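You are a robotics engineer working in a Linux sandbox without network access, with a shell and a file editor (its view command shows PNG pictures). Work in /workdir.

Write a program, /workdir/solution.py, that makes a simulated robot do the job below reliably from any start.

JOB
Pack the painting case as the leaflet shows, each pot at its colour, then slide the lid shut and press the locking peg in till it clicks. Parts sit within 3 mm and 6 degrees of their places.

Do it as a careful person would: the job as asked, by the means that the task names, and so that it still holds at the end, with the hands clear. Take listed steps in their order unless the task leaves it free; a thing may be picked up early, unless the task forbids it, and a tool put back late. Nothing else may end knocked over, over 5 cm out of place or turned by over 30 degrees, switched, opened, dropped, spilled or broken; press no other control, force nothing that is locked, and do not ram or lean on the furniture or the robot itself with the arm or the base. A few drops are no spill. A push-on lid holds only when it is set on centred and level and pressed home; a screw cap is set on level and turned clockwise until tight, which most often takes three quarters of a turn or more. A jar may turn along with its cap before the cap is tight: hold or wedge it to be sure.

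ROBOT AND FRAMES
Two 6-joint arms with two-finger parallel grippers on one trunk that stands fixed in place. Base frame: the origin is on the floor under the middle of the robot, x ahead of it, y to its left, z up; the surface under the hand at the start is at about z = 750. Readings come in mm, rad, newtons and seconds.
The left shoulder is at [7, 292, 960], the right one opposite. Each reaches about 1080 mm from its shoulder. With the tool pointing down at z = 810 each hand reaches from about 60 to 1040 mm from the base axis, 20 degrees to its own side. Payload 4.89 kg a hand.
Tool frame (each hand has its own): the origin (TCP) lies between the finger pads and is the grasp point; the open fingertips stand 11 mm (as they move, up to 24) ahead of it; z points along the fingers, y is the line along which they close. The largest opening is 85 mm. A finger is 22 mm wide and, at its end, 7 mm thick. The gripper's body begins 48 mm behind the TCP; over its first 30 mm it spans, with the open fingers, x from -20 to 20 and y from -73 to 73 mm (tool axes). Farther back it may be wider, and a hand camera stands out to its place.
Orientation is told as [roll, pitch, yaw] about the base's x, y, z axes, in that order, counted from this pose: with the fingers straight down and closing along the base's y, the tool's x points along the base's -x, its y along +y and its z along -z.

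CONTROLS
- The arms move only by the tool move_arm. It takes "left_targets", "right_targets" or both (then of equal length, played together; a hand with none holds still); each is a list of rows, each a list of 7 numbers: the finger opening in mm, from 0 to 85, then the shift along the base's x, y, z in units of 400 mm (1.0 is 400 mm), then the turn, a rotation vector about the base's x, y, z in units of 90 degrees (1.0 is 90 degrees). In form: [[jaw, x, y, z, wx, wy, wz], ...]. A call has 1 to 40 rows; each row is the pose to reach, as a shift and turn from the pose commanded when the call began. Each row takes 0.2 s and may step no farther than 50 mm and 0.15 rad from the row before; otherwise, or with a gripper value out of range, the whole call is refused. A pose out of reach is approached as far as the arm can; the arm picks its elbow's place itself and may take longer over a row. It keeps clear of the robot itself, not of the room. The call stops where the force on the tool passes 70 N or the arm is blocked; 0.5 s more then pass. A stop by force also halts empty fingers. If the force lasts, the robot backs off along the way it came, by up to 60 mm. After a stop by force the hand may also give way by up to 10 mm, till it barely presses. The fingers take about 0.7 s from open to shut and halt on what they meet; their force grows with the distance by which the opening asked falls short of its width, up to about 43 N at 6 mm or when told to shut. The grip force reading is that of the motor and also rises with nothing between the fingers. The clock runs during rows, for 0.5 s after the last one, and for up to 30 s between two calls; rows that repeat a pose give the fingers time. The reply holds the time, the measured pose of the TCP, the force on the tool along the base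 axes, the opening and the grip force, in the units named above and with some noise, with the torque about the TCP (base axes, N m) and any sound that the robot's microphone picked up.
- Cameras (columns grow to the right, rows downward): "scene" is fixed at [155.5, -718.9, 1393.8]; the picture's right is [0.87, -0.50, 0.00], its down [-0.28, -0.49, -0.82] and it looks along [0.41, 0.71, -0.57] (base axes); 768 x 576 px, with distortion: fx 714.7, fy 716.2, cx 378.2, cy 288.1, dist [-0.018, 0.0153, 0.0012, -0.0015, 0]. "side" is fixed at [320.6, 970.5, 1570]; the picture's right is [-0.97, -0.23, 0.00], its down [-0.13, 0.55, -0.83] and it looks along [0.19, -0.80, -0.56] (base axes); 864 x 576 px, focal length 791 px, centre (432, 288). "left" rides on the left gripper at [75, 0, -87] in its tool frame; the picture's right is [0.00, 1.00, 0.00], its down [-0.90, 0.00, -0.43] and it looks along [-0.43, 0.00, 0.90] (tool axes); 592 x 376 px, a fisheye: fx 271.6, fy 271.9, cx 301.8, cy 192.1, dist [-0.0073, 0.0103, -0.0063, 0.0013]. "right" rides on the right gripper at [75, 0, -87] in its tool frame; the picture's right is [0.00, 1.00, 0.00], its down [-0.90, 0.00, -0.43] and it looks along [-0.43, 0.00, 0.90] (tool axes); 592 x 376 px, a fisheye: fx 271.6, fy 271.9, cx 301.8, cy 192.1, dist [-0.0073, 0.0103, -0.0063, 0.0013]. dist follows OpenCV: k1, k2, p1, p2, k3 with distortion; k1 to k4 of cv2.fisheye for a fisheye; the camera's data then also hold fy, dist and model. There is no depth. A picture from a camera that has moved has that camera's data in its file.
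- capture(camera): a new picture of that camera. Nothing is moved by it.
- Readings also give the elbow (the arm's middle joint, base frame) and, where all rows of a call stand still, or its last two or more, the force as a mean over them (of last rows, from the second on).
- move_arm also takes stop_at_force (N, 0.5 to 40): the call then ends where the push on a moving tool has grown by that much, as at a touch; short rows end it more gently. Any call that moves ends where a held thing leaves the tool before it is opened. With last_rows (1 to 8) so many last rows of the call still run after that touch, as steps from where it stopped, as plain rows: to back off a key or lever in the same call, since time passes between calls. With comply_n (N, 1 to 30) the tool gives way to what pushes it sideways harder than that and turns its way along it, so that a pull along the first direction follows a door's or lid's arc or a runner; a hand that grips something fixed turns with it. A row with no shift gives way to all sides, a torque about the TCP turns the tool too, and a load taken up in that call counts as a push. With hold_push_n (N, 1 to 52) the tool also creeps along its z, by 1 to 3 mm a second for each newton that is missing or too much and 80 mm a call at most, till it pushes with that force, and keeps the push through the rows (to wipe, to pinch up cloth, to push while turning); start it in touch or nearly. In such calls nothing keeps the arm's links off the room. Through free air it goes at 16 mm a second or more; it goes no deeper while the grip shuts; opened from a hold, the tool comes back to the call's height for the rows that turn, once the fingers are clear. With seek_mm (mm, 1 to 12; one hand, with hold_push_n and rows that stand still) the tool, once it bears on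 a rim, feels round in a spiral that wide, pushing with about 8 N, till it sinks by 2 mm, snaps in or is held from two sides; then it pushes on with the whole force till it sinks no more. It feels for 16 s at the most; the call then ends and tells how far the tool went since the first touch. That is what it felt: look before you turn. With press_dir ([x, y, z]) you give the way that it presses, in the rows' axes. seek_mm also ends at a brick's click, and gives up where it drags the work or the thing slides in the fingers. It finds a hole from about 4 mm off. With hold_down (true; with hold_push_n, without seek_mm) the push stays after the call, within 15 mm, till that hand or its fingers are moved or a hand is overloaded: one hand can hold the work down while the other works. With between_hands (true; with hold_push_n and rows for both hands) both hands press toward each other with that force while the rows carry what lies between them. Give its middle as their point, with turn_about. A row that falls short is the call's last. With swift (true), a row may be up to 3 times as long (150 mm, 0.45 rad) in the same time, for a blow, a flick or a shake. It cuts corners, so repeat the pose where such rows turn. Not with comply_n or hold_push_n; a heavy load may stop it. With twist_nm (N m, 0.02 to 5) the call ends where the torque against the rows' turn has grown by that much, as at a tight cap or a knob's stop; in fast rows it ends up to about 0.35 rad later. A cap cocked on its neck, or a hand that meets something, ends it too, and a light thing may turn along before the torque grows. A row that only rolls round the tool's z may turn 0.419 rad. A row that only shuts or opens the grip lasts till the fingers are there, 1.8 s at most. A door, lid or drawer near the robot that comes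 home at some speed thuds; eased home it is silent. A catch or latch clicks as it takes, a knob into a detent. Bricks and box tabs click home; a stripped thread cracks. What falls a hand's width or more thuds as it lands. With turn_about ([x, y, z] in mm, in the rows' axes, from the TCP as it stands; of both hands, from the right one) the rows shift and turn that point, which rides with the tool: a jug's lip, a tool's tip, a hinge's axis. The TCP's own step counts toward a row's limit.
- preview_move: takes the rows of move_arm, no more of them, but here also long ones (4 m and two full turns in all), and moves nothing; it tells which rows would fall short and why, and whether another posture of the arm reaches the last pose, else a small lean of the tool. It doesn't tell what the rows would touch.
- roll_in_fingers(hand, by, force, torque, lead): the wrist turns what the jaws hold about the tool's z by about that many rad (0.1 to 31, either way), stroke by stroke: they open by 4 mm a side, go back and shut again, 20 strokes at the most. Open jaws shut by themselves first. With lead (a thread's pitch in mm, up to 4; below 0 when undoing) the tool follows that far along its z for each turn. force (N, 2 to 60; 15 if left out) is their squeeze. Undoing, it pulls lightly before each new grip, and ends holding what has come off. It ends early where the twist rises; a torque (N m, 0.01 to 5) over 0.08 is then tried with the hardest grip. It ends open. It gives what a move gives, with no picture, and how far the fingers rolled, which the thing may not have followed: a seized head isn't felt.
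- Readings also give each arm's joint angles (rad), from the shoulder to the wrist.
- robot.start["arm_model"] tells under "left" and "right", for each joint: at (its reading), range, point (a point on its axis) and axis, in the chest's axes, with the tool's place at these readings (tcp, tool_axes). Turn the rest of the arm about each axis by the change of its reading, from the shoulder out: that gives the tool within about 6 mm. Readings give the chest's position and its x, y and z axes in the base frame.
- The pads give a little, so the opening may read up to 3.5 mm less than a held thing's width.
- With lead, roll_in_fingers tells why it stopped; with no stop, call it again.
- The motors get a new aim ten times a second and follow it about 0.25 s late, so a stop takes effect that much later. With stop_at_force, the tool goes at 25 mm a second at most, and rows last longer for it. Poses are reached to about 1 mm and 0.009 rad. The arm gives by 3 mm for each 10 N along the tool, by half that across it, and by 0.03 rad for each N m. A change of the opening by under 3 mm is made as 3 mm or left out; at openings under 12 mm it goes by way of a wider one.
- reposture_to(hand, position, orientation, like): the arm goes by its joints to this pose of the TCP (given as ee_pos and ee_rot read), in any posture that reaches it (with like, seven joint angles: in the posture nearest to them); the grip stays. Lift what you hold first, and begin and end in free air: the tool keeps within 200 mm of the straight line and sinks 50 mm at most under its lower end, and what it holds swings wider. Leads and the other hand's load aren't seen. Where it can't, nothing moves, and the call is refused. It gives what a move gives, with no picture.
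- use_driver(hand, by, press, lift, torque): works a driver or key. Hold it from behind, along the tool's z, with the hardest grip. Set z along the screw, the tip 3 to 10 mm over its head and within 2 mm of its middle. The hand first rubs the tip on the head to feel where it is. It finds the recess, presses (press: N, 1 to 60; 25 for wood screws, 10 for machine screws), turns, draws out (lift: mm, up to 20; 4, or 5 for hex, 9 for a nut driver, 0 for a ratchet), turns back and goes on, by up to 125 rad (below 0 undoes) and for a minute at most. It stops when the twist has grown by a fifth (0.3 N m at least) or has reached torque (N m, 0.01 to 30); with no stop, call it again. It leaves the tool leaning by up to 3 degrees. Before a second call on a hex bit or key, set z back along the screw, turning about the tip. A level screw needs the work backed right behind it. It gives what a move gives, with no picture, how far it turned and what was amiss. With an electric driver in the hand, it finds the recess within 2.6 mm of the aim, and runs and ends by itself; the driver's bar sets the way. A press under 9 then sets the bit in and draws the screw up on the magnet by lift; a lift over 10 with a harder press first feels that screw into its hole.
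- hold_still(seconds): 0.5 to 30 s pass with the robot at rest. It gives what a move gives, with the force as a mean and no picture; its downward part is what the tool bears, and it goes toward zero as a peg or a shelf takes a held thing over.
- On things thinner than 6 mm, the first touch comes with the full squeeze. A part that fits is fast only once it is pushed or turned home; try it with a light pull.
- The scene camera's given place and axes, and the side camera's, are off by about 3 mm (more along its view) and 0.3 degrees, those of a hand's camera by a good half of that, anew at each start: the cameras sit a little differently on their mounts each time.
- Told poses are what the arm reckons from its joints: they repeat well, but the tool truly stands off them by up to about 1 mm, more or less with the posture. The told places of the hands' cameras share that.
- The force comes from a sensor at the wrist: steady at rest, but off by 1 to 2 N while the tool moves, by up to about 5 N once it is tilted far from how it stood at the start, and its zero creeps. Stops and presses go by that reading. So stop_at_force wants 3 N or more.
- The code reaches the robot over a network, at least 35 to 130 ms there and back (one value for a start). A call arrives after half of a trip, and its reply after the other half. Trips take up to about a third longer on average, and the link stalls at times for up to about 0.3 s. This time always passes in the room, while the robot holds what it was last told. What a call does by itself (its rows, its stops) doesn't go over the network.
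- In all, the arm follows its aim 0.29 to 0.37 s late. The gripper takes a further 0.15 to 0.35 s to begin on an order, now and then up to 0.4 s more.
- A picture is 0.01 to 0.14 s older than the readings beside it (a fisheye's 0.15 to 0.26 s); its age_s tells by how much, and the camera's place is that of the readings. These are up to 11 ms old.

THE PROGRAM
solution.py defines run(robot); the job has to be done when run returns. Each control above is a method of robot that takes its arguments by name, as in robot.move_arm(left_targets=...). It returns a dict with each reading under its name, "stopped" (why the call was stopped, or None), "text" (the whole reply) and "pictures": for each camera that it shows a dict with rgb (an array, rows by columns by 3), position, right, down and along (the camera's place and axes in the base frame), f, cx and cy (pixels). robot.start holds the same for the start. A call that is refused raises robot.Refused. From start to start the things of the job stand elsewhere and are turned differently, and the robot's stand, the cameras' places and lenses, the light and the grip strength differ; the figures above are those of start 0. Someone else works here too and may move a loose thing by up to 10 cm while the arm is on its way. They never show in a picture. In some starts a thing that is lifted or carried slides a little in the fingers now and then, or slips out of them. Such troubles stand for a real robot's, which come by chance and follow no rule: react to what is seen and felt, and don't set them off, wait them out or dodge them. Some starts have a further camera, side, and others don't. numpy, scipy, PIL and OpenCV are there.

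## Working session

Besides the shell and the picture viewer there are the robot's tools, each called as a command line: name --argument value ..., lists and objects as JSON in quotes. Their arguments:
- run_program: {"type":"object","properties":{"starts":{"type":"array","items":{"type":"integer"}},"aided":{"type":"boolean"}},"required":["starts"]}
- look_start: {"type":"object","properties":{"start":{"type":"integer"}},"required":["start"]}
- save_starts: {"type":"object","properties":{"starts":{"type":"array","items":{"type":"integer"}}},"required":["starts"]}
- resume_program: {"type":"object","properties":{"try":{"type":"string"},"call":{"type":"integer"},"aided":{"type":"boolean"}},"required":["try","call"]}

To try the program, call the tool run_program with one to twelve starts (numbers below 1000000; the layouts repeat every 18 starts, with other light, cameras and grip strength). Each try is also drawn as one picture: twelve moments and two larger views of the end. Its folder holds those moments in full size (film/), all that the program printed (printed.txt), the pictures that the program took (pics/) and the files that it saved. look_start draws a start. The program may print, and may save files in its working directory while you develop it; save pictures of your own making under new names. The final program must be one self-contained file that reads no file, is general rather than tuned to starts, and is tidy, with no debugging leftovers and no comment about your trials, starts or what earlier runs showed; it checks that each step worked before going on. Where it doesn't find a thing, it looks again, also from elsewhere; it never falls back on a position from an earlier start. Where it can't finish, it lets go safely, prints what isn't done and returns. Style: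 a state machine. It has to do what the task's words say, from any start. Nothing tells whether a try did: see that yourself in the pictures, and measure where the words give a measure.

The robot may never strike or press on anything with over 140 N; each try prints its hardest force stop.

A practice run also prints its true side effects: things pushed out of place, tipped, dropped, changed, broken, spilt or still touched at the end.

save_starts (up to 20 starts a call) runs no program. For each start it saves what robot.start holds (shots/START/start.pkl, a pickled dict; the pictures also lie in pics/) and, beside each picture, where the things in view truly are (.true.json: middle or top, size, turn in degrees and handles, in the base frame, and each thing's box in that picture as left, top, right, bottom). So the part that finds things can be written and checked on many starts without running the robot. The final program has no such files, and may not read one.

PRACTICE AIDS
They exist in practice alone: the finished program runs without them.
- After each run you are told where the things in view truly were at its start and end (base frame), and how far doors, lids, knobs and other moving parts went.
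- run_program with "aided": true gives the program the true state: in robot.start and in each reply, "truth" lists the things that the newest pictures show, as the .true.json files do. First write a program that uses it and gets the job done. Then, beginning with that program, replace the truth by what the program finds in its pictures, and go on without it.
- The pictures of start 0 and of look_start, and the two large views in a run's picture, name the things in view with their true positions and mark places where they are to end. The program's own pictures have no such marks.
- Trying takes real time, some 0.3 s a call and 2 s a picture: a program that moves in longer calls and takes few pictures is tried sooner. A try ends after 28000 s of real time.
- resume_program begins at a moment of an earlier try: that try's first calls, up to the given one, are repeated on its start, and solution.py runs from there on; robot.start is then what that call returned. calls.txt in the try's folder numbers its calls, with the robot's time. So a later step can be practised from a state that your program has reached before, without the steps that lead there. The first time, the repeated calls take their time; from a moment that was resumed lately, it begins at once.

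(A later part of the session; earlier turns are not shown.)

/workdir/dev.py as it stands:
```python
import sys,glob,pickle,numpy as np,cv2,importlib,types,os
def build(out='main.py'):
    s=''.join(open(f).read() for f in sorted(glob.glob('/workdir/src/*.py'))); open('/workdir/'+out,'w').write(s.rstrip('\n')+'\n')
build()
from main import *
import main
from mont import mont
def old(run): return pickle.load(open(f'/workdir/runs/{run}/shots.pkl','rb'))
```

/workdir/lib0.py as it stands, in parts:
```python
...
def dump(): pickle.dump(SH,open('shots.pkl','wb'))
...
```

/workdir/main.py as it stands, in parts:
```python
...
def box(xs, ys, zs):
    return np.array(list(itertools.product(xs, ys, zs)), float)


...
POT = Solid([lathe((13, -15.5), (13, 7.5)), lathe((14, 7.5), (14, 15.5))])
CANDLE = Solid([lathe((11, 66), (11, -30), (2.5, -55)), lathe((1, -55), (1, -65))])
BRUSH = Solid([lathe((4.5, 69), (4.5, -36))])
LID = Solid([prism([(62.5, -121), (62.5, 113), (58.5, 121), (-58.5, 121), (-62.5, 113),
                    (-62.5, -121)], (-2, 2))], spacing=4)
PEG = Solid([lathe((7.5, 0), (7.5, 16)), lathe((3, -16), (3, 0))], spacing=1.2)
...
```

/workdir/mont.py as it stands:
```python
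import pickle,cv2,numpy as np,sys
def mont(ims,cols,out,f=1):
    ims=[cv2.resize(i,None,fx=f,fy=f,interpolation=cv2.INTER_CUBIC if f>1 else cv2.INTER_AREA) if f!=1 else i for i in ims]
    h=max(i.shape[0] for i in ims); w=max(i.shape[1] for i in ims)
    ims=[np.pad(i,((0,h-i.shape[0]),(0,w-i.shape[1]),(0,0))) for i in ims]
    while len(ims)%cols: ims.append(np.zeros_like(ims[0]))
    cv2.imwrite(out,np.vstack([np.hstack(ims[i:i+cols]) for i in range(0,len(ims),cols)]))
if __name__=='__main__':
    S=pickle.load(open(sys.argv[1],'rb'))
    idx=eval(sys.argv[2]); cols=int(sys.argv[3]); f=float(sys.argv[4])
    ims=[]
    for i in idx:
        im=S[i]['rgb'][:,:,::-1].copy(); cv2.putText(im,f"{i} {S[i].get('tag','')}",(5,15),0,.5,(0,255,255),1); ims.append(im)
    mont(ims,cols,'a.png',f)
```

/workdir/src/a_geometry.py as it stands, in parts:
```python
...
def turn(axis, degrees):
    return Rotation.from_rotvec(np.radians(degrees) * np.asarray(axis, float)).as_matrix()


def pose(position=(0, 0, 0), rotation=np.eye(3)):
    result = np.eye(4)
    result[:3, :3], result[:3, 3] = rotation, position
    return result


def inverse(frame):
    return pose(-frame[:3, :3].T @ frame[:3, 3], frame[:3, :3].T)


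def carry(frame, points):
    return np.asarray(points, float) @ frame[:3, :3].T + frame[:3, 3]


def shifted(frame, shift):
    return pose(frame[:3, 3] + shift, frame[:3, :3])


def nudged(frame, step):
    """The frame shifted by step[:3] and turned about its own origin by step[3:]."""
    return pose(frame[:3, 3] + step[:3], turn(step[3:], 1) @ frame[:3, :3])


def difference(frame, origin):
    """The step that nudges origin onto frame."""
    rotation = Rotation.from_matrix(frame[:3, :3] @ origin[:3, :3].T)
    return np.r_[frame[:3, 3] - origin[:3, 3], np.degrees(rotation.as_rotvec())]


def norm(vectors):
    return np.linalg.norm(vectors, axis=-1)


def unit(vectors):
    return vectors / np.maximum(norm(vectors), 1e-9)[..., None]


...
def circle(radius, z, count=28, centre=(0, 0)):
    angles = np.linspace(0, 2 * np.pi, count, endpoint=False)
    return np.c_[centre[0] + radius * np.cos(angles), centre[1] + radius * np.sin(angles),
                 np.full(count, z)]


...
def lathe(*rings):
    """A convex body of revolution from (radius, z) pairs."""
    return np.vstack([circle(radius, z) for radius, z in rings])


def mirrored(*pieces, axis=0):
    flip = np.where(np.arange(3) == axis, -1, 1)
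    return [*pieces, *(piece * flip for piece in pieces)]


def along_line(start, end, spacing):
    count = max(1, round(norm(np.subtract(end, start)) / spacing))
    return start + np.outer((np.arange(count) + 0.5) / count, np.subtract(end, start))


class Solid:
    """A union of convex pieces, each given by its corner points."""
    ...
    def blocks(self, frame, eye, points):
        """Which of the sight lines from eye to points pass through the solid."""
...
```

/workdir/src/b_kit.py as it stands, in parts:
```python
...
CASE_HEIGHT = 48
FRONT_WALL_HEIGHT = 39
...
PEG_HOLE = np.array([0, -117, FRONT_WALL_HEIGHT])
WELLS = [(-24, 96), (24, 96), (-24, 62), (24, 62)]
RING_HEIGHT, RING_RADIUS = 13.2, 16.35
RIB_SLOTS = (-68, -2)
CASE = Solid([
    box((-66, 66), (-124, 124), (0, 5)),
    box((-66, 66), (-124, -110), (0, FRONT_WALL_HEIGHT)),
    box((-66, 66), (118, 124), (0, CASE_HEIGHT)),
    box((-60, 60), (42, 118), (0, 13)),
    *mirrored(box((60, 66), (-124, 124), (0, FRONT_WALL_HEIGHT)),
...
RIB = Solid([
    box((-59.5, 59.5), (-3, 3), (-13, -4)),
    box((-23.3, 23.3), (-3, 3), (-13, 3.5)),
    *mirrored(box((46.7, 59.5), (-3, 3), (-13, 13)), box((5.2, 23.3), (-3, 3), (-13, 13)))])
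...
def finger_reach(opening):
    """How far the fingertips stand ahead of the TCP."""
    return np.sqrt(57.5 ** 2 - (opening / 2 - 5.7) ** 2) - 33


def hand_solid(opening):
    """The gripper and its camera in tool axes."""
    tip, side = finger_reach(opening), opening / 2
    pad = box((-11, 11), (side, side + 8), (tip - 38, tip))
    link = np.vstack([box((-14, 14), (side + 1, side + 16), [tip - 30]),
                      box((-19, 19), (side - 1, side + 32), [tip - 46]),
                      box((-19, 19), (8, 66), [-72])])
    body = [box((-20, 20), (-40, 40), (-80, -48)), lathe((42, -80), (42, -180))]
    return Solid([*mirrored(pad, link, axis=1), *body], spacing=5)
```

View /workdir/a.png

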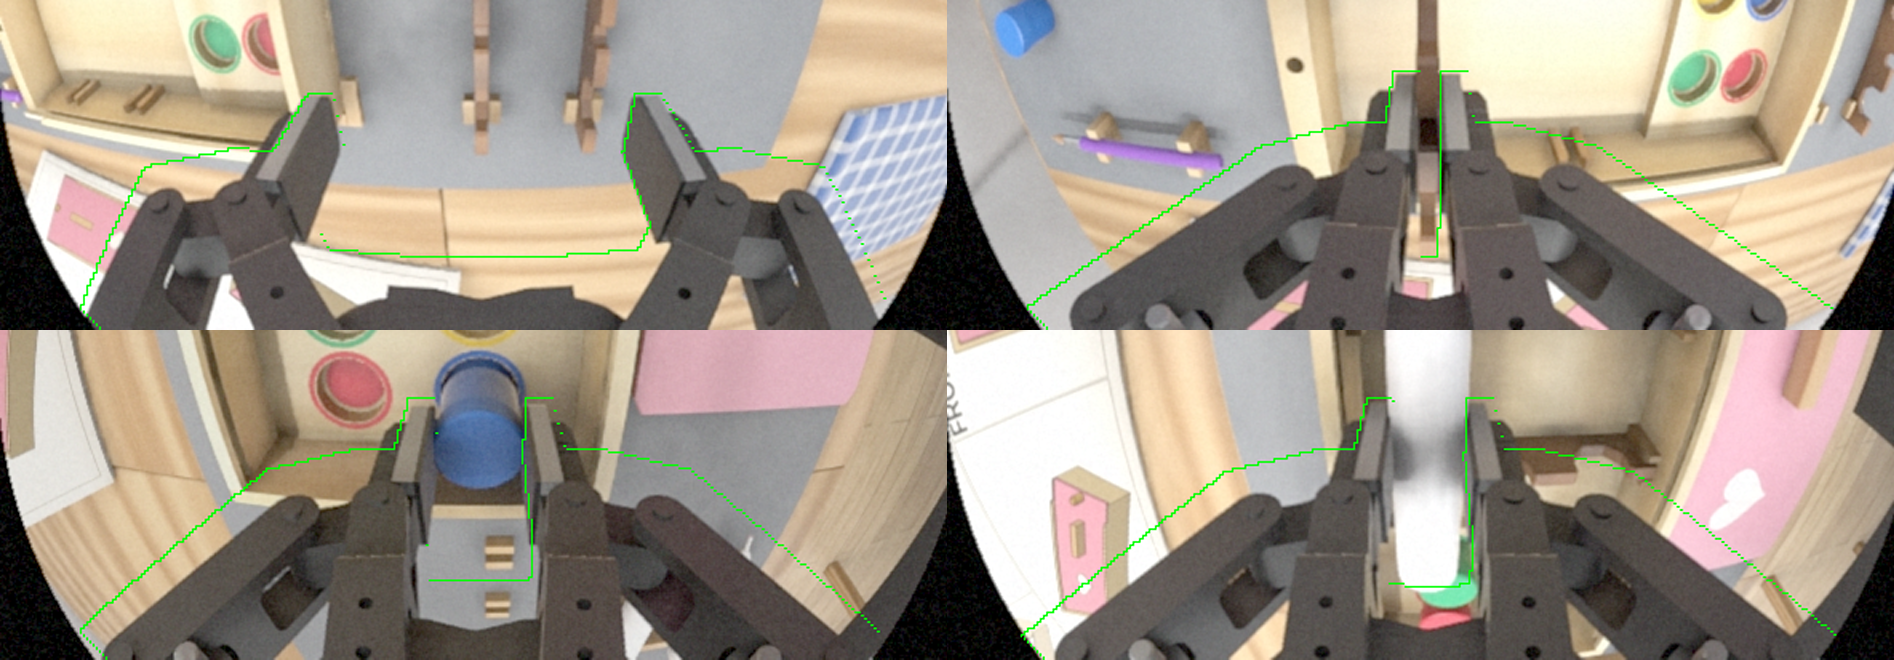

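```bash
cd /workdir && python3 - <<'EOF'
s=open('src/b_kit.py').read()
i=s.index('def hand_solid')
s=s[:i]+'''def hand_solid(opening):
    """The gripper in tool axes."""
    tip, side = finger_reach(opening), opening / 2
    pad = box((-11, 11), (side, side + 7.5), (tip - 38, tip))
    back = np.vstack([box((-8, 8), (side, side + 9), [tip - 4]),
                      box((-8, 8), (side, side + 15), (tip - 20, tip - 45))])
    links = np.vstack([box((-16, 16), (side + 1, side + 14), [tip - 38]),
                       box((-18, 18), (side, side + 31), [tip - 47]),
                       box((-19, 19), (min(side, 14), 66), [-76])])
    body = [box((-20, 20), (-40, 40), (-80, -62)), lathe((39, -85), (42, -180))]
    return Solid([*mirrored(pad, back, links, axis=1), *body], spacing=5)


'''
open('src/b_kit.py','w').write(s)
EOF
cat > src/c_view.py <<'EOF'
# ---------------------------------------------------------------------------------------------
# Pictures
# ---------------------------------------------------------------------------------------------


class Mount:
    """What is learnt about a hand's camera: its mounting error and its colour cast."""

    def __init__(self):
        self.error = np.zeros(6)
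        self.cast = np.ones(3)


class View:
    """One picture of a hand's fisheye camera."""

    def __init__(self, picture, mount, tool, opening):
        self.mount, self.tool, self.hand = mount, tool, hand_solid(opening)
        self.rgb = np.asarray(picture['rgb'], np.float32)
        axes = np.array([picture['right'], picture['down'], picture['along']]).T
        self.told = pose(picture['position'], Rotation.from_matrix(axes).as_matrix())
        self.focus = np.array([picture['f'], picture['fy']])
        self.centre = np.array([picture['cx'], picture['cy']])
        self.distortion = np.r_[picture['dist'][::-1], 1]
        self.size = np.array(self.rgb.shape[1::-1])

    @property
    def frame(self):
        return self.told @ nudged(np.eye(4), self.mount.error)

    @property
    def eye(self):
        return self.frame[:3, 3]

    def project(self, points):
        local = carry(inverse(self.frame), points)
        radius = np.maximum(norm(local[..., :2]), 1e-9)
        angle = np.arctan2(radius, local[..., 2])
        scale = angle * np.polyval(self.distortion, angle ** 2) / radius
        return local[..., :2] * scale[..., None] * self.focus + self.centre

    def rays(self, pixels):
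        offset = (np.asarray(pixels, float) - self.centre) / self.focus
        angle = bent = norm(offset)
        for _ in range(5):
            angle = bent / np.polyval(self.distortion, angle ** 2)
        local = np.concatenate([unit(offset) * np.sin(angle)[..., None],
                                np.cos(angle)[..., None]], -1)
        return local @ self.frame[:3, :3].T

    def on_plane(self, pixels, height):
        rays = self.rays(pixels)
        return self.eye + rays * ((height - self.eye[2]) / np.minimum(rays[..., 2:], -0.05))

    def covers(self, pixels, margin=5):
        """Which pixels lie in the picture and within the lens's circle."""
        inside = ((pixels >= margin) & (pixels < self.size - margin)).all(-1)
        return inside & (norm(pixels - self.centre) < self.focus[0] - margin)

    def sees(self, points, screens=(), margin=5):
        """Which points are in the picture and hidden neither by the hand nor by screens."""
        seen = self.covers(self.project(points), margin)
        for solid, frame in [(self.hand, self.tool), *screens]:
            seen[seen] = ~solid.blocks(frame, self.eye, points[seen])
        return seen

    def normals(self, points, tangents, outward):
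        """Pixel positions of edge points, and the edge's outward normals in the picture."""
        pixels = self.project(points)
        along = unit(self.project(points + 0.1 * tangents) - pixels)
        normals = along[:, ::-1] * (1, -1)
        side = ((self.project(points + 0.1 * outward) - pixels) * normals).sum(1)
        return pixels, normals * np.sign(side)[:, None]


def sample(image, pixels):
    pixels = np.asarray(pixels, np.float32)
    grid = pixels.reshape(len(pixels), -1, 2)
    values = cv2.remap(image, grid, None, cv2.INTER_LINEAR, borderMode=cv2.BORDER_REPLICATE)
    return values.reshape(pixels.shape[:-1] + image.shape[2:])


def profiles(image, pixels, normals, reach):
    """The image along the normals, at half-pixel steps out to reach on both sides."""
    steps = np.arange(-2 * reach, 2 * reach + 1) / 2
    return sample(image, pixels[:, None] + steps[:, None] * normals[:, None])


def falls(lines, width):
    """How much each profile falls at every step, smoothed over about width pixels."""
    steps = np.arange(-4 * width, 4 * width + 1)
    kernel = -steps * np.exp(-0.5 * (steps / (1.4 * width)) ** 2)
    kernel = (2 * kernel / np.abs(kernel).sum()).astype(np.float32)
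    return cv2.filter2D(lines.astype(np.float32), -1, kernel[None],
                        borderType=cv2.BORDER_REPLICATE)


def strongest(response, reach):
    """Offset in pixels and height of each row's peak within reach of its middle."""
    middle, span = response.shape[1] // 2, int(2 * reach)
    steps = np.arange(-span, span + 1)
    index = (response[:, middle + steps] * (1 - 0.4 * (steps / span) ** 2)).argmax(1)
    rows, column = np.arange(len(response)), middle + steps[index]
    for _ in range(2):
        column = np.clip(column + np.sign(response[rows, column + 1] - response[rows, column - 1])
                         .astype(int) * (np.maximum(response[rows, column + 1],
                                                    response[rows, column - 1])
                                         > response[rows, column]), 1, 2 * middle - 1)
    before, peak, after = (response[rows, column + step] for step in (-1, 0, 1))
    fraction = np.clip(0.5 * (before - after) / np.minimum(before - 2 * peak + after, -1e-6), -1, 1)
    return (column + fraction - middle) / 2, peak


def solve(residuals, start, spread, scale):
    """One robust Gauss-Newton descent of residuals(x) -> (errors, weights), x drawn to zero."""
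    x = np.array(start, float)
    errors, weights = residuals(x)
    slopes = np.column_stack([(residuals(x + 0.02 * step)[0] - errors) / 0.02
                              for step in np.eye(len(x))])
    step = np.zeros(len(x))
    for tolerance in (4 * scale, 2 * scale, scale, scale, scale):
        trust = weights / (1 + ((errors + slopes @ step) / tolerance) ** 2) ** 2
        stiffness = slopes.T @ (trust[:, None] * slopes) + np.diag(1 / np.square(spread))
        step = -np.linalg.solve(stiffness, slopes.T @ (trust * errors) + x / np.square(spread))
    return x + step


EOF
cat > src/e_case.py <<'EOF'
# ---------------------------------------------------------------------------------------------
# Finding the case
# ---------------------------------------------------------------------------------------------


def case_edges():
    """Rims, peg hole and rings: points, tangents, outward directions, kinds of contrast."""
    top, wall = CASE_HEIGHT, FRONT_WALL_HEIGHT
    lines = [((-63, -124, wall), (63, -124, wall), -Y, 'outer'),
             ((-58, -110, wall), (58, -110, wall), Y, 'inner'),
             ((-64, 124, top), (64, 124, top), Y, 'outer'),
             ((-58, 118, top), (58, 118, top), -Y, 'inner'),
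             ((-58, 42, 13), (58, 42, 13), -Y, 'inner')]
    for side in (-1, 1):
        lines += [((66 * side, -90, top), (66 * side, 122, top), side * X, 'outer'),
                  ((66 * side, -123, 44), (66 * side, -98, 44), side * X, 'outer'),
                  ((60 * side, -80, top), (60 * side, 116, top), -side * X, 'inner')]
    rows = [(point, unit(np.subtract(end, start)), outward, kind)
            for start, end, outward, kind in lines for point in along_line(start, end, 3)]
    for spoke in circle(1, 0, 32):
        tangent = np.cross(Z, spoke)
        rows.append((PEG_HOLE + 3.35 * spoke, tangent, -spoke, 'hole'))
        rows += [((*well, RING_HEIGHT) + RING_RADIUS * spoke, tangent, -spoke, 'ring')
                 for well in WELLS]
    return [np.array(column) for column in zip(*rows)]


CASE_EDGES = case_edges()


def case_contrast(view, case, screens, reach):
    """The case's visible edge points, and how the picture darkens across each of them."""
    points, tangents, outward, kinds = CASE_EDGES
    placed, rotation = carry(case, points), case[:3, :3]
    tangents, outward = tangents @ rotation.T, outward @ rotation.T
    seen = (kinds != 'inner') | ((outward * unit(view.eye - placed)).sum(1) > 0.1)
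    for side in (-1.5, 1.5):
        seen[seen] = view.sees((placed + side * outward + Z)[seen], [(CASE, case), *screens])
    if not seen.any():
        return points[:0], np.zeros((0, 2)), np.zeros((0, 2)), np.zeros((0, 4 * reach + 1))
    pixels, normals = view.normals(placed[seen], tangents[seen], outward[seen])
    colours = profiles(view.rgb / view.mount.cast.astype(np.float32), pixels, normals, reach) + 8
    lines = np.where((kinds[seen] == 'ring')[:, None], colours.min(2), colours[..., 1])
    return points[seen], pixels, normals, falls(np.log(lines), 1)


def search_case(view, case, screens, span):
    """The best of a grid of shifts and turns of the case, as a step for nudged."""
    points, pixels, normals, response = case_contrast(view, case, screens, 4 * span)
    if not len(points):
        return np.zeros(6)
    free = np.eye(6)[[0, 1, 2, 5]]
    slopes = np.array([((view.project(carry(nudged(case, step), points)) - pixels)
                        * normals).sum(1) for step in free])
    shifts = np.linspace(-span, span, 4 * span + 1)
    grid = np.array(list(itertools.product(shifts, shifts, [0], shifts[::4] * 0.3)))
    columns = np.clip(np.rint(2 * grid @ slopes).astype(int) + 8 * span, 0, 16 * span)
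    scores = np.clip(response, -0.2, 0.3)[np.arange(len(points)), columns].sum(1)
    return grid[scores.argmax()] @ free


def case_matches(view, case, screens, reach):
    points, pixels, normals, response = case_contrast(view, case, screens, reach + 4)
    offsets, heights = strongest(response, reach)
    return points, pixels + offsets[:, None] * normals, normals, np.clip(heights / 0.25, 0, 1)


def match_errors(view, frame, matches):
    points, found, normals, weights = matches
    return ((view.project(carry(frame, points)) - found) * normals).sum(1), weights


def support(errors, weights):
    """The share of the expected edge that is there."""
    return np.mean((np.abs(errors) < 1.3) & (weights > 0.3)) if len(errors) > 20 else 0.0


def fit_case(view, guess, screens=(), span=6):
    """The case's pose near a guess, at the guess's height, and its support."""
    spread = (20, 20, 0.3, 0.01, 0.01, 5)
    step = search_case(view, guess, screens, span)
    for reach in (3, 2, 2):
        matches = case_matches(view, nudged(guess, step), screens, reach)
        step = solve(lambda x: match_errors(view, nudged(guess, x), matches), step, spread, 0.7)
    case = nudged(guess, step)
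    return case, support(*match_errors(view, case, matches))


def calibrate(views, guess, screens=()):
    """Fits the case and the camera's mounting error to views from several sides."""
    mount = views[0].mount
    spread = (20, 20, 6, 0.01, 0.01, 5, 6, 6, 6, 0.7, 0.7, 0.7)

    def errors(x, matches):
        mount.error = x[6:]
        return np.hstack([match_errors(view, nudged(guess, x[:6]), own)
                          for view, own in zip(views, matches)])

    x = np.r_[np.zeros(6), mount.error]
    cases = [fit_case(view, guess, screens, 8)[0] for view in views]
    for reach in (3, 3, 2, 2):
        matches = [case_matches(view, case, screens, reach) for view, case in zip(views, cases)]
        for _ in range(2):
            x = solve(lambda x: errors(x, matches), x, spread, reach - 1.3)
        mount.error, cases = x[6:], [nudged(guess, x[:6])] * len(views)
    return cases[0], support(*errors(x, matches))


EOF
cat >> dev.py <<'EOF'
def tool_of(s): return pose(s['tcp'],Rotation.from_euler('xyz',s['rot']).as_matrix()@np.diag([-1,1,-1]))
def oview(s,M): return View(s,M[s['cam']],tool_of(s),s['width'])
def truth(s,name,near=None):
    c=[t for t in s['truth'] if t['name']==name]
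    if near is not None: c.sort(key=lambda t:norm(np.array(t['centre'])-near))
    return c[0] if c else None
def tcase(s):
    t=truth(s,'painting case'); return pose(np.array(t['centre'])-[0,0,24],turn(Z,t['yaw']+90))
def canvas(v,f=2): return cv2.resize(v.rgb[:,:,::-1].astype(np.uint8),None,fx=f,fy=f,interpolation=cv2.INTER_CUBIC)
def dots(im,px,col,f=2,r=1):
    for p in px: cv2.circle(im,tuple(np.rint(((p+.5)*f-.5)*8).astype(int)),int(r*8),col,-1,cv2.LINE_AA,3)
def label(im,t): cv2.putText(im,t,(5,18),0,.6,(0,255,255),2)
np.set_printoptions(precision=2,suppress=True,linewidth=170)
EOF
cat > t1.py <<'EOF'
from dev import *
import time
ims=[]; MM={}
for run in ['006_start0','006_start4','006_start16','006_start19']:
    S=old(run); M={'left':Mount(),'right':Mount()}; MM[run]=M
    for side in M:
        c=[s for s in S if s['tag']=='calib' and s['cam']==side]
        V=[oview(s,M) for s in c]; t=time.time()
        scr=[(RIB,tcase(c[0])@pose((0,y,18))) for y in RIB_SLOTS] if side=='right' else []
        case,sup=calibrate(V,shifted(tcase(c[0]),(2,-2,0)),scr)
        print(run,side,M[side].error,difference(case,tcase(c[0])),round(sup,2),round(time.time()-t,2))
        for v in V:
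            c1,s1=fit_case(v,shifted(case,(3,-3,0)),scr); print('   ',difference(c1,case)[[0,1,2,5]],round(s1,2),end='')
            if run=='006_start0' and side=='left':
                im=canvas(v); m=case_matches(v,case,scr,2); e,w=match_errors(v,case,m); px=v.project(carry(case,m[0]))
                dots(im,px[np.abs(e)<.7],(0,255,0)); dots(im,px[np.abs(e)>=.7],(0,0,255)); ims.append(im[:560,150:1050])
        print()
pickle.dump({r:{k:(m.error,m.cast) for k,m in M.items()} for r,M in MM.items()},open('mounts.pkl','wb'))
mont(ims,2,'a.png')
EOF
python3 t1.py
```

```text
006_start0 left [ 0.4   0.33  0.12 -0.1   0.22 -0.13] [-0.12  0.49 -0.07 -0.   -0.    0.04] 0.87 0.31
    [ 0.01  0.01 -0.09 -0.01] 0.96    [-0.02 -0.03  0.05 -0.04] 0.84    [0.05 0.05 0.06 0.1 ] 0.78
006_start0 right [ 1.86  0.13  0.76  0.11 -0.15  0.25] [-1.36  0.53 -0.02  0.    0.   -0.08] 0.93 0.32
    [-0.01  0.01 -0.07 -0.01] 1.0    [ 0.   -0.02  0.08 -0.03] 0.87    [ 0.05 -0.02  0.03  0.05] 0.91
006_start4 left [ 0.07  1.32 -2.54 -0.27  0.19 -0.33] [-0.49  0.46 -2.64 -0.    0.    0.37] 0.89 0.32
    [ 0.03  0.01 -0.13  0.  ] 1.0    [-0.01  0.04 -0.03 -0.03] 0.81    [0.04 0.15 0.28 0.06] 0.83
006_start4 right [ 1.01  1.67  2.06  0.08  0.04 -0.02] [-1.12 -1.62  1.1  -0.   -0.   -0.18] 0.9 0.31
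    [-0.01  0.02 -0.13 -0.04] 0.99    [-0.    0.01 -0.01 -0.01] 0.88    [0.1  0.14 0.22 0.15] 0.8
006_start16 left [-0.76  1.82  1.47 -0.04  0.47 -0.78] [ 0.37 -0.18  1.   -0.   -0.    0.76] 0.9 0.3
    [ 0.08  0.02 -0.15  0.03] 0.98    [-0.16 -0.27  0.36 -0.11] 0.85    [-0.03  0.17  0.19 -0.01] 0.83
006_start16 right [-0.51 -1.21 -1.13 -0.24  0.26 -0.38] [ 0.01  1.34  1.38  0.   -0.    0.35] 0.96 0.32
    [0.18 0.02 0.03 0.03] 0.99    [-0.08 -0.22  0.12 -0.05] 0.95    [-0.08  0.22  0.03  0.03] 0.94
006_start19 left [ 0.17  0.14  0.7  -0.11  0.15 -0.02] [ 0.38  0.55 -0.09  0.   -0.   -0.06] 0.84 0.3
    [ 0.    0.02 -0.24  0.01] 0.95    [-0.03 -0.09  0.3  -0.02] 0.78    [0.1  0.01 0.19 0.04] 0.75
006_start19 right [ 0.72  0.28  0.43 -0.2  -0.18  0.14] [-0.23  0.53 -0.36  0.   -0.   -0.05] 0.88 0.31
    [ 0.15  0.02  0.05 -0.01] 0.99    [-0.08 -0.1  -0.01 -0.06] 0.84    [-0.1   0.16  0.07  0.02] 0.8
```

View /workdir/a.png

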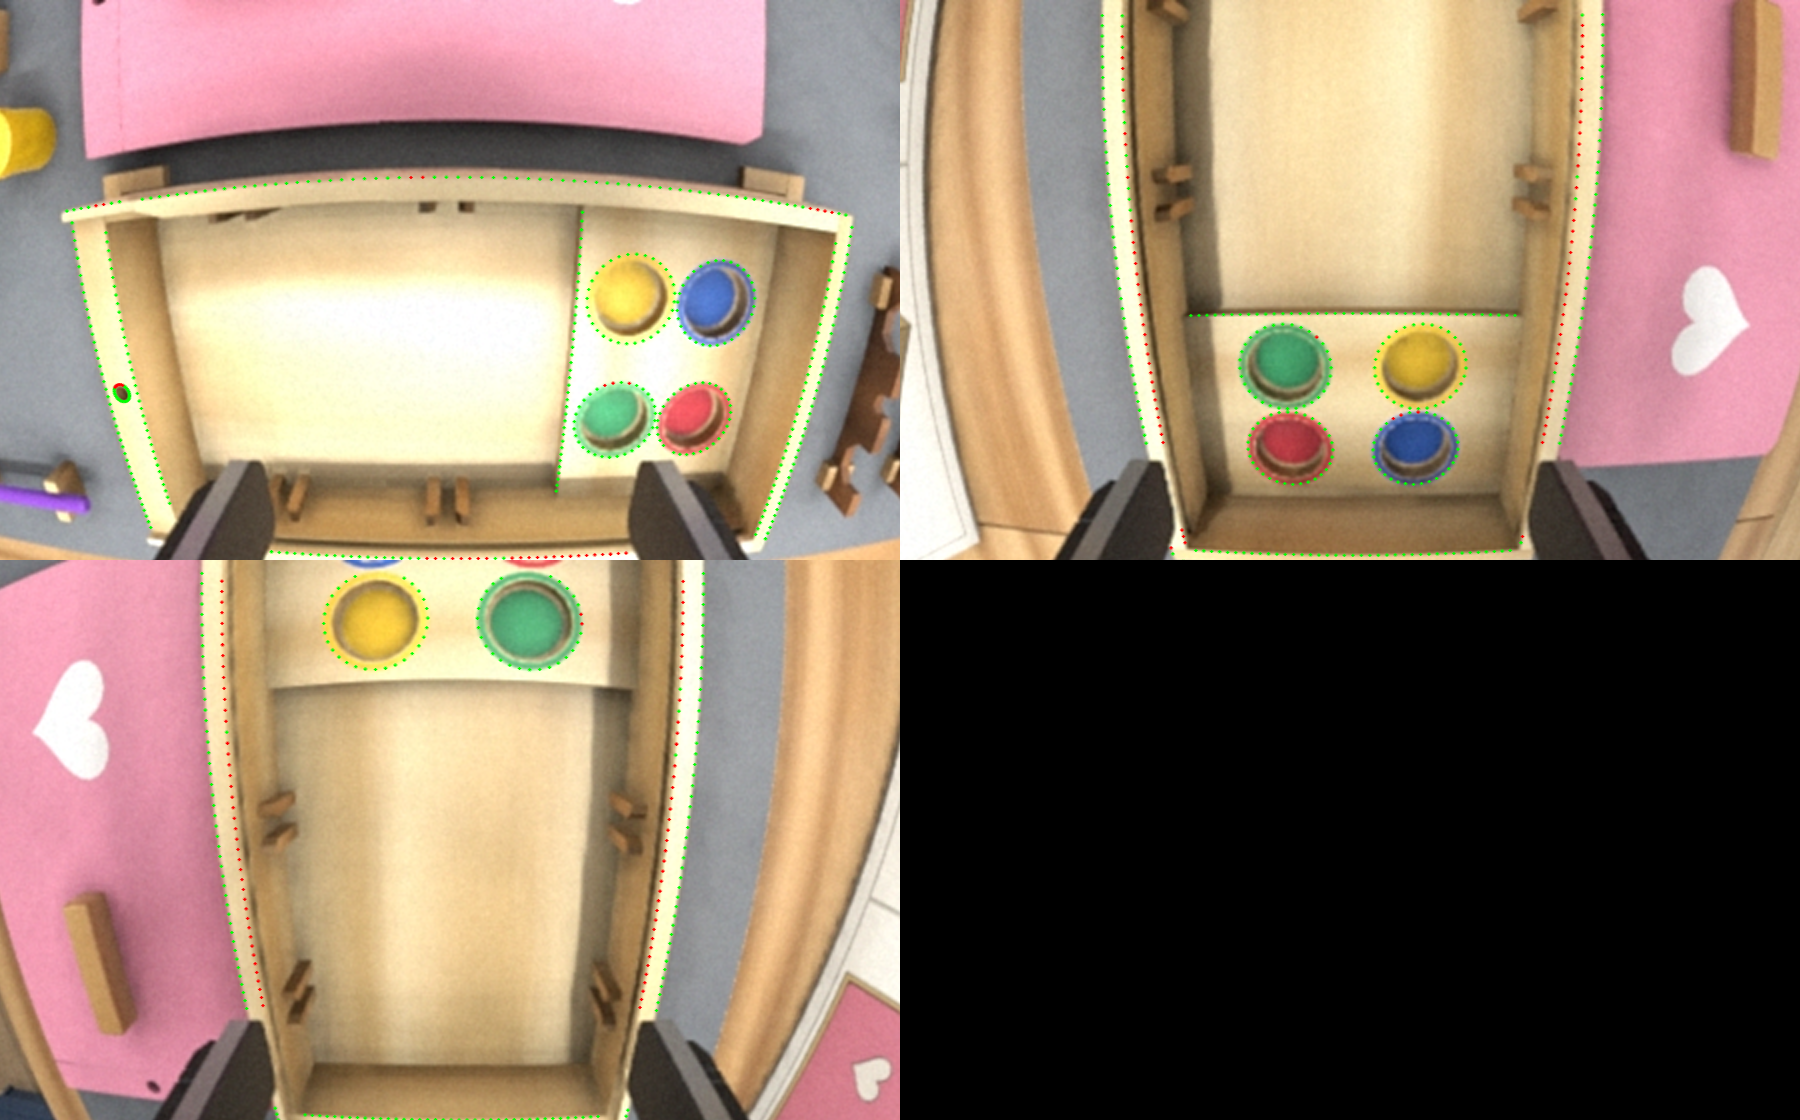

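```bash
cd /workdir && python3 - <<'EOF'
s=open('src/e_case.py').read()
s=s.replace("""    return points[seen], pixels, normals, falls(np.log(lines), 1)
""","""    return points[seen], pixels, normals, falls(lines, 1) / cv2.dilate(lines, np.ones((1, 11)))
""")
s=s.replace("np.clip(response, -0.2, 0.3)","np.clip(response, -0.15, 0.25)").replace("heights / 0.25","heights / 0.2")
open('src/e_case.py','w').write(s)
EOF
python3 t1.py && cat > t2.py <<'EOF'
from dev import *
from collections import defaultdict
MM=pickle.load(open('mounts.pkl','rb')); D=defaultdict(list)
pts,_,outw,kinds=CASE_EDGES
for run in MM:
    S=old(run); M={k:Mount() for k in MM[run]}
    for k in M: M[k].error=MM[run][k][0]
    for s in S:
        if s['tag'].startswith(('calib','placed notched')):
            v=oview(s,M); case,sup=fit_case(v,tcase(s)); case,sup=fit_case(v,case,span=2);case,sup=fit_case(v,case,span=2)
            m=case_matches(v,case,[],2); e,w=match_errors(v,case,m)
            for p,ee,ww in zip(m[0],e,w):
                i=norm(pts-p).argmin(); k=kinds[i]
                key=(k,tuple(np.round(outw[i])),p[2]) if k in('inner','outer') else (k,0,p[1]>79)
                if ww>.5: D[key].append(ee)
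for k in D: print(k,len(D[k]),np.percentile(D[k],[25,50,75]))
EOF
python3 t2.py
```

```text
006_start0 left [ 0.41  0.37 -0.06 -0.09  0.21 -0.08] [-0.12  0.51 -0.03 -0.   -0.    0.  ] 0.93 0.34
    [ 0.01 -0.    0.02  0.  ] 0.98    [-0.01 -0.01  0.01 -0.04] 0.92    [ 0.    0.   -0.02  0.05] 0.88
006_start0 right [ 1.81 -0.09  0.99  0.09 -0.14  0.26] [-1.34  0.56 -0.35  0.    0.   -0.08] 0.97 0.32
    [-0.04 -0.   -0.04 -0.01] 1.0    [ 0.01  0.03  0.03 -0.01] 0.95    [ 0.03 -0.05  0.    0.03] 0.96
006_start4 left [-0.01  1.29 -2.67 -0.28  0.2  -0.28] [-0.5   0.48 -2.59 -0.    0.    0.33] 0.94 0.3
    [ 0.02  0.   -0.1   0.02] 1.0    [-0.    0.07 -0.08 -0.03] 0.91    [0.   0.13 0.25 0.01] 0.92
006_start4 right [0.97 1.6  1.99 0.07 0.04 0.02] [-1.15 -1.59  1.05 -0.   -0.   -0.2 ] 0.94 0.29
    [-0.01  0.01 -0.07 -0.01] 0.99    [-0.01  0.04 -0.04 -0.03] 0.94    [0.05 0.1  0.17 0.08] 0.89
006_start16 left [-0.9   1.84  1.43 -0.02  0.49 -0.74] [ 0.4  -0.17  0.95 -0.   -0.    0.75] 0.95 0.31
    [ 0.06  0.01 -0.09  0.03] 0.99    [-0.09 -0.17  0.23 -0.09] 0.93    [-0.02  0.08  0.06 -0.01] 0.93
006_start16 right [-0.58 -1.23 -1.21 -0.25  0.28 -0.38] [ 0.04  1.37  1.44  0.   -0.    0.38] 0.98 0.39
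    [0.15 0.02 0.05 0.01] 0.99    [-0.06 -0.19  0.09 -0.04] 0.99    [-0.06  0.16 -0.02  0.03] 0.96
006_start19 left [-0.09  0.24  0.69 -0.04  0.21  0.02] [ 0.41  0.64 -0.33  0.   -0.   -0.06] 0.86 0.34
    [ 0.01  0.01 -0.17  0.02] 0.97    [-0.   -0.1   0.26 -0.02] 0.8    [0.07 0.01 0.12 0.03] 0.78
006_start19 right [ 0.63  0.25  0.43 -0.18 -0.17  0.21] [-0.26  0.57 -0.51 -0.   -0.   -0.11] 0.94 0.39
    [0.12 0.01 0.13 0.01] 0.99    [-0.05 -0.03 -0.13 -0.05] 0.92    [-0.08  0.1  -0.03 -0.  ] 0.88
(np.str_('outer'), (np.float64(-0.0), np.float64(-1.0), np.float64(-0.0)), np.float64(39.0)) 995 [-0.03  0.04  0.13]
(np.str_('inner'), (np.float64(0.0), np.float64(1.0), np.float64(0.0)), np.float64(39.0)) 890 [-0.11 -0.01  0.06]
(np.str_('outer'), (np.float64(0.0), np.float64(1.0), np.float64(0.0)), np.float64(48.0)) 985 [-0.14 -0.02  0.07]
(np.str_('inner'), (np.float64(-0.0), np.float64(-1.0), np.float64(-0.0)), np.float64(48.0)) 920 [-0.19 -0.1  -0.01]
(np.str_('inner'), (np.float64(-0.0), np.float64(-1.0), np.float64(-0.0)), np.float64(13.0)) 919 [-0.17 -0.05  0.07]
(np.str_('outer'), (np.float64(-1.0), np.float64(-0.0), np.float64(-0.0)), np.float64(48.0)) 1789 [-0.2  -0.06  0.05]
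(np.str_('outer'), (np.float64(-1.0), np.float64(-0.0), np.float64(-0.0)), np.float64(44.0)) 182 [-0.44 -0.26 -0.11]
(np.str_('outer'), (np.float64(1.0), np.float64(0.0), np.float64(0.0)), np.float64(48.0)) 1395 [-0.31 -0.16 -0.03]
(np.str_('inner'), (np.float64(-1.0), np.float64(-0.0), np.float64(-0.0)), np.float64(48.0)) 1405 [-0.56 -0.19 -0.  ]
(np.str_('hole'), 0, np.False_) 768 [-0.32 -0.19 -0.1 ]
(np.str_('ring'), 0, np.True_) 1512 [-0.36 -0.19  0.02]
(np.str_('ring'), 0, np.False_) 1977 [-0.19  0.02  0.18]
(np.str_('inner'), (np.float64(1.0), np.float64(0.0), np.float64(0.0)), np.float64(48.0)) 702 [-2.   -0.99 -0.12]
(np.str_('outer'), (np.float64(1.0), np.float64(0.0), np.float64(0.0)), np.float64(44.0)) 86 [-0.4  -0.28 -0.13]
```

```bash
cd /workdir && python3 - <<'EOF'
s=open('src/e_case.py').read()
s=s.replace("""side * X, 'outer'),
                  ((60 * side, -80, top), (60 * side, 116, top), -side * X, 'inner')]""","""side * X, 'outer')]""")
open('src/e_case.py','w').write(s)
EOF
cat >> dev.py <<'EOF'
SOL={'rib':RIB,'pot':POT,'candle':CANDLE,'brush':BRUSH,'lid':LID,'peg':PEG}
def tpose(t):
    k=t['name'].split()[-1]; c=np.array(t['centre'])
    if k in('pot','peg'): return pose(c) if t['tilt']<3 else None
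    if k=='rib': return pose(c,turn(Z,t['yaw']+90)) if t['tilt']<3 else None
    if k=='lid': return pose(c-[0,0,8],turn(Z,t['yaw']+90)) if t['tilt']<2 else None
    if k in('candle','brush'): return pose(c,turn(X,-90))
EOF
cat > t3.py <<'EOF'
from dev import *
import matplotlib; matplotlib.use('Agg'); import matplotlib.pyplot as plt
MM=pickle.load(open('mounts.pkl','rb'))
fig,ax=plt.subplots(2,4,figsize=(20,11)); ax=ax.ravel(); n=0
COL={'red':'r','green':'g','blue':'b','yellow':'y','notched':'brown','blank':'c','kit':'purple','sliding':'pink','locking':'orange','case':'tan','board':'k','table':'m'}
uv=np.stack(np.meshgrid(np.arange(0,592,4.),np.arange(0,376,4.)),-1); 
for run in MM:
    S=old(run); M={k:Mount() for k in MM[run]}
    for k in M: M[k].error=MM[run][k][0]
    for side in M:
        D={k:[] for k in COL}; B=[]
        for s in S:
            if s['cam']!=side or not s['tag'].startswith(('calib','look','survey','over','placed')): continue
            v=oview(s,M); P=v.on_plane(uv,750).reshape(-1,3); ok=v.sees(P); rgb=v.rgb[::4,::4].reshape(-1,3)
            er=lambda m:cv2.erode(m.reshape(uv.shape[:2]).astype(np.uint8),np.ones((2,2)),anchor=(0,0)).ravel()>0
            er3=lambda m:cv2.erode(m.reshape(uv.shape[:2]).astype(np.uint8),np.ones((3,3))).ravel()>0
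            L={}; used=~ok
            for t in s['truth']:
                k=t['name'].split()[-1]
                if k in SOL and tpose(t) is not None:
                    m=SOL[k].blocks(tpose(t),v.eye,P); used=used|m
                    if norm(np.array(t['centre'][:2])-s['tcp'][:2])<25: L[t['name'].split()[0]]=er3(m&ok)
            if truth(s,'painting case'):
                c=tcase(s); m=CASE.blocks(c,v.eye,P); L['case']=er3(m&~used); used=used|m
                q=carry(inverse(c),P); bd=(abs(q[:,0]+45)<160)&(abs(q[:,1])<370); L['board']=er3(bd&~used)
                L['table']=er3((abs(q[:,0]+45)>185)&(q[:,0]<150)&(q[:,0]>-240)&~used&(abs(q[:,1])<370))
                if L['board'].sum()<30: continue
                b=np.median(rgb[L['board']],0); B.append(b)
                for k in L: D[k].append(np.c_[rgb[L[k]],np.full(L[k].sum(),b.mean())])
        B=np.array(B); cast=np.median(B/B.mean(1,keepdims=True),0); print(run,side,cast,(B/B.mean(1,keepdims=True)).std(0)*100,'level',np.percentile(B.mean(1),[0,50,100]))
        for k in ['case','table','board']+list(COL)[:9]:
            if D[k]:
                d=np.vstack(D[k]); 
                if not len(d): continue
                d=d[np.random.permutation(len(d))[:500]]; c=d[:,:3]/cast; c=c/c.max(1,keepdims=True)
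                ax[n].scatter(c[:,0]-c[:,1],(c[:,0]+c[:,1])/2-c[:,2],s=3,c=COL[k],alpha=.5)
                if k in('blank','board','notched','locking'): print('    ',k,np.percentile((d[:,:3]/cast).max(1)/d[:,3],[3,25,50,75,97]))
        ax[n].set_title(run+side); ax[n].grid(); ax[n].set_xlim(-.9,.9); ax[n].set_ylim(-.8,1); n+=1
plt.tight_layout(); plt.savefig('a.png',dpi=90)
EOF
python3 t3.py
```

```text
Traceback (most recent call last):
  File "/workdir/t3.py", line 2, in <module>
    import matplotlib; matplotlib.use('Agg'); import matplotlib.pyplot as plt
    ^^^^^^^^^^^^^^^^^
ModuleNotFoundError: No module named 'matplotlib'
```

View /workdir/a.png

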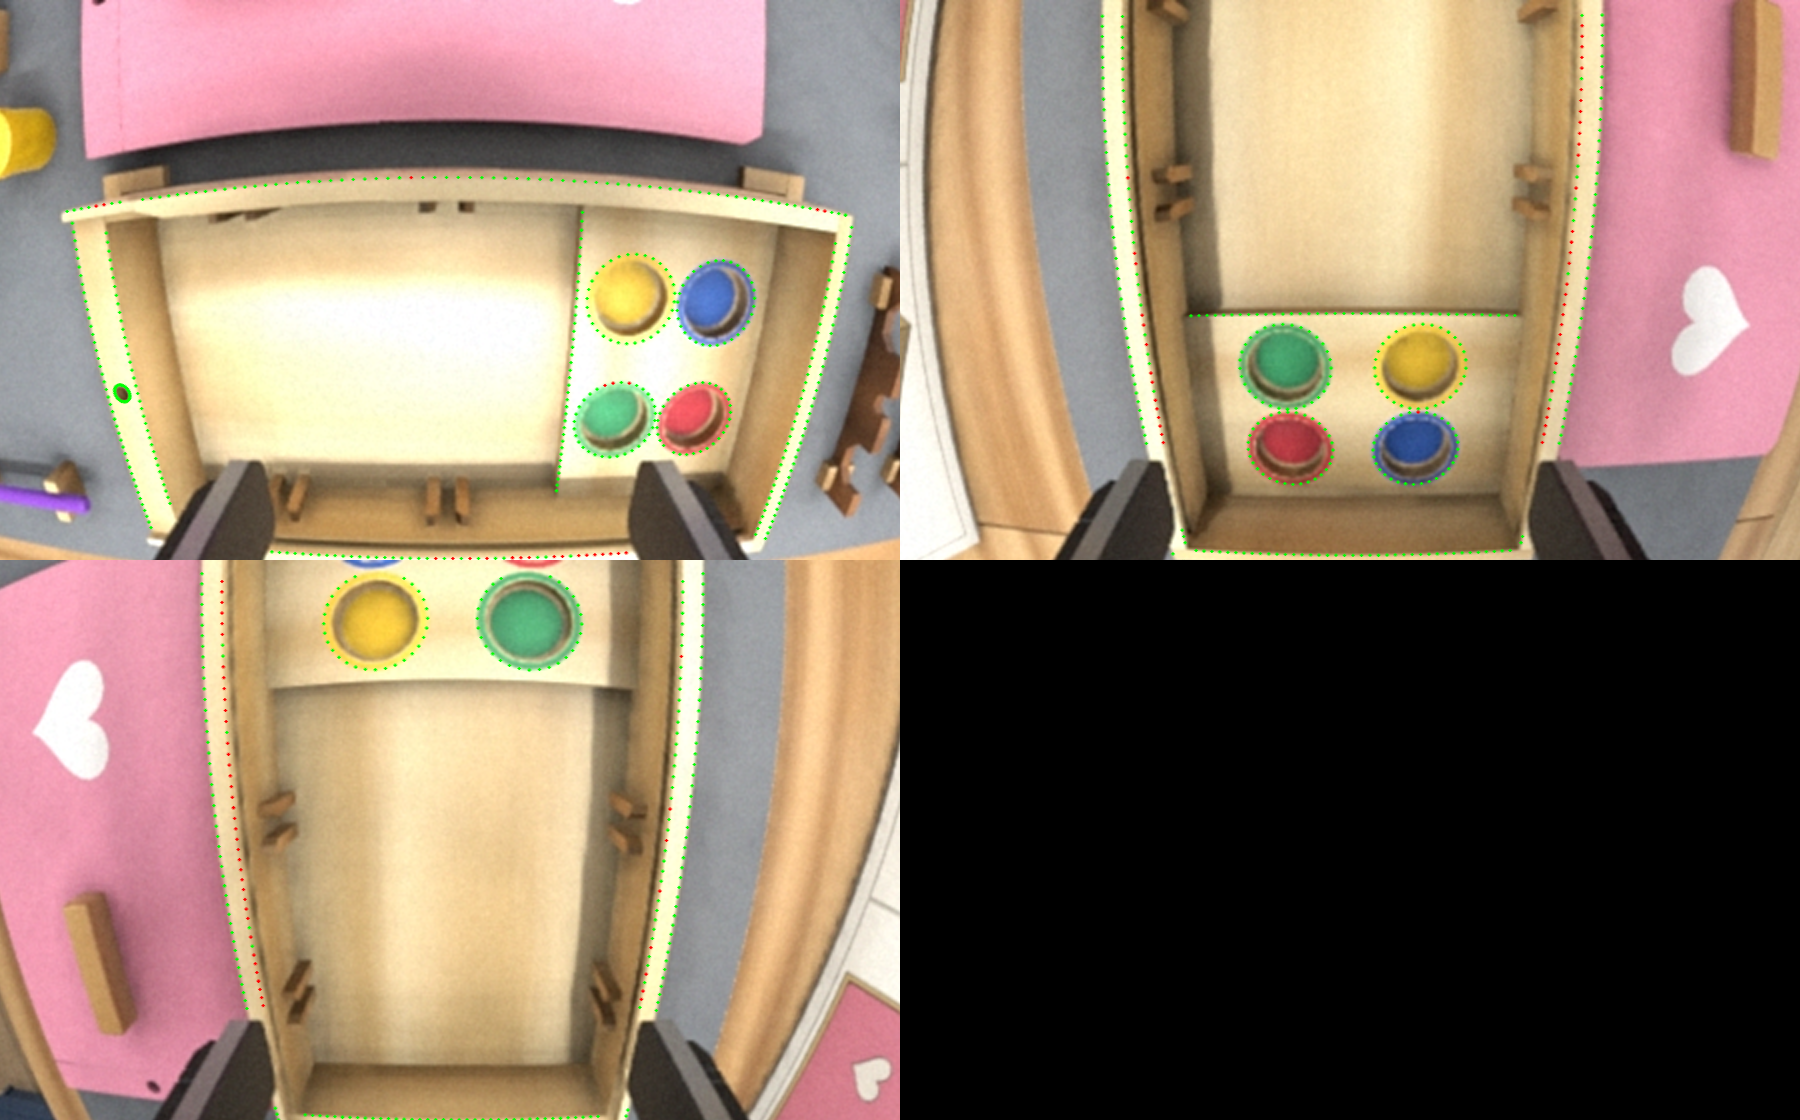

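```bash
cd /workdir && python3 - <<'EOF'
s=open('t3.py').read()
s=s.replace("import matplotlib; matplotlib.use('Agg'); import matplotlib.pyplot as plt\n","")
s=s.replace("fig,ax=plt.subplots(2,4,figsize=(20,11)); ax=ax.ravel(); n=0","ims=[]")
s=s.replace("COL={'red':'r','green':'g','blue':'b','yellow':'y','notched':'brown','blank':'c','kit':'purple','sliding':'pink','locking':'orange','case':'tan','board':'k','table':'m'}",
"COL={'red':(0,0,255),'green':(0,200,0),'blue':(255,0,0),'yellow':(0,220,220),'notched':(20,50,130),'blank':(255,255,0),'kit':(160,0,130),'sliding':(200,150,255),'locking':(0,130,255),'case':(130,170,170),'board':(0,0,0),'table':(255,0,255)}")
s=s.replace("        for k in ['case','table','board']","""        im=np.full((480,480,3),255,np.uint8)
        for h in range(-60,300,30): cv2.line(im,(240,240),(int(240+230*np.cos(np.radians(h))),int(240-230*np.sin(np.radians(h)))),(220,220,220))
        for r in range(1,6): cv2.circle(im,(240,240),46*r,(220,220,220))
        for k in ['case','table','board']""")
s=s.replace("ax[n].scatter(c[:,0]-c[:,1],(c[:,0]+c[:,1])/2-c[:,2],s=3,c=COL[k],alpha=.5)","""hsv=cv2.cvtColor(c[None].astype(np.float32),cv2.COLOR_RGB2HSV)[0]; h=np.radians(hsv[:,0]); dots(im,np.c_[240+230*hsv[:,1]*np.cos(h),240-230*hsv[:,1]*np.sin(h)],COL[k],1,.7)
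                if k not in('blank','board'): ST.setdefault(k,[]).append(np.r_[np.percentile((hsv[:,0]+60)%360-60,[10,50,90]),np.percentile(hsv[:,1]*100,[10,50,90])])""")
s=s.replace("ims=[]","ims=[]; ST={}")
s=s.replace("        ax[n].set_title(run+side); ax[n].grid(); ax[n].set_xlim(-.9,.9); ax[n].set_ylim(-.8,1); n+=1","        cv2.putText(im,run+side,(5,15),0,.5,0); ims.append(im)")
s=s.replace("plt.tight_layout(); plt.savefig('a.png',dpi=90)","mont(ims,4,'a.png')\nfor k in ST: print(k,np.min(ST[k],0).round(),np.max(ST[k],0).round())")
s=s.replace("if k in('blank','board','notched','locking')","if k in('blank','board') and side=='left'")
open('t3.py','w').write(s)
EOF
python3 t3.py
```

```text
006_start0 left [0.98 1.   1.02] [0.44 0.18 0.45] level [115.33 136.33 155.33]
     board [0.45 0.87 1.01 1.09 1.24]
     blank [0.85 1.71 1.77 2.11 2.26]
006_start0 right [0.99 1.   1.01] [3.88 2.68 1.31] level [ 96.33 120.   132.  ]
006_start4 left [1.   1.   0.99] [0.42 0.26 0.45] level [ 98.5  117.67 138.  ]
     board [0.51 0.91 1.01 1.09 1.26]
     blank [0.74 1.74 1.85 1.98 2.29]
006_start4 right [0.94 1.   1.06] [2.46 1.51 1.03] level [116.   153.33 177.33]
006_start16 left [0.97 1.   1.03] [0.72 0.24 0.88] level [100.67 124.33 144.67]
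     board [0.55 0.87 1.   1.1  1.26]
     blank [1.01 1.75 1.84 2.14 2.46]
006_start16 right [0.97 0.99 1.04] [5.7  3.46 2.54] level [ 66.5  111.83 130.33]
006_start19 left [1.06 0.99 0.95] [0.47 0.28 0.59] level [ 94.67 109.67 139.67]
     board [0.65 0.87 1.02 1.12 1.34]
     blank [0.88 1.73 1.86 2.06 2.33]
006_start19 right [0.99 1.   1.01] [1.47 0.25 1.41] level [104.   129.67 142.33]
case [32. 36. 40. 23. 37. 51.] [33. 37. 52. 31. 39. 54.]
table [29. 31. 32. 40. 43. 45.] [30. 32. 36. 42. 46. 50.]
notched [20. 23. 25. 31. 40. 51.] [24. 25. 28. 46. 49. 63.]
red [-5. -3.  7. 60. 69. 72.] [-4. -3.  7. 62. 71. 75.]
green [104. 144. 146.  45.  55.  62.] [144. 144. 146.  54.  61.  67.]
blue [211. 219. 224.  36.  63.  67.] [218. 220. 227.  38.  65.  70.]
yellow [39. 44. 48. 57. 74. 83.] [40. 45. 57. 67. 78. 85.]
kit [270. 273. 275.  36.  47.  56.] [272. 274. 279.  41.  51.  58.]
sliding [-24. -17.  -9.  19.  25.  35.] [-13. -12.  13.  30.  33.  36.]
locking [18. 40. 47. 17. 62. 67.] [40. 53. 59. 55. 71. 79.]
```

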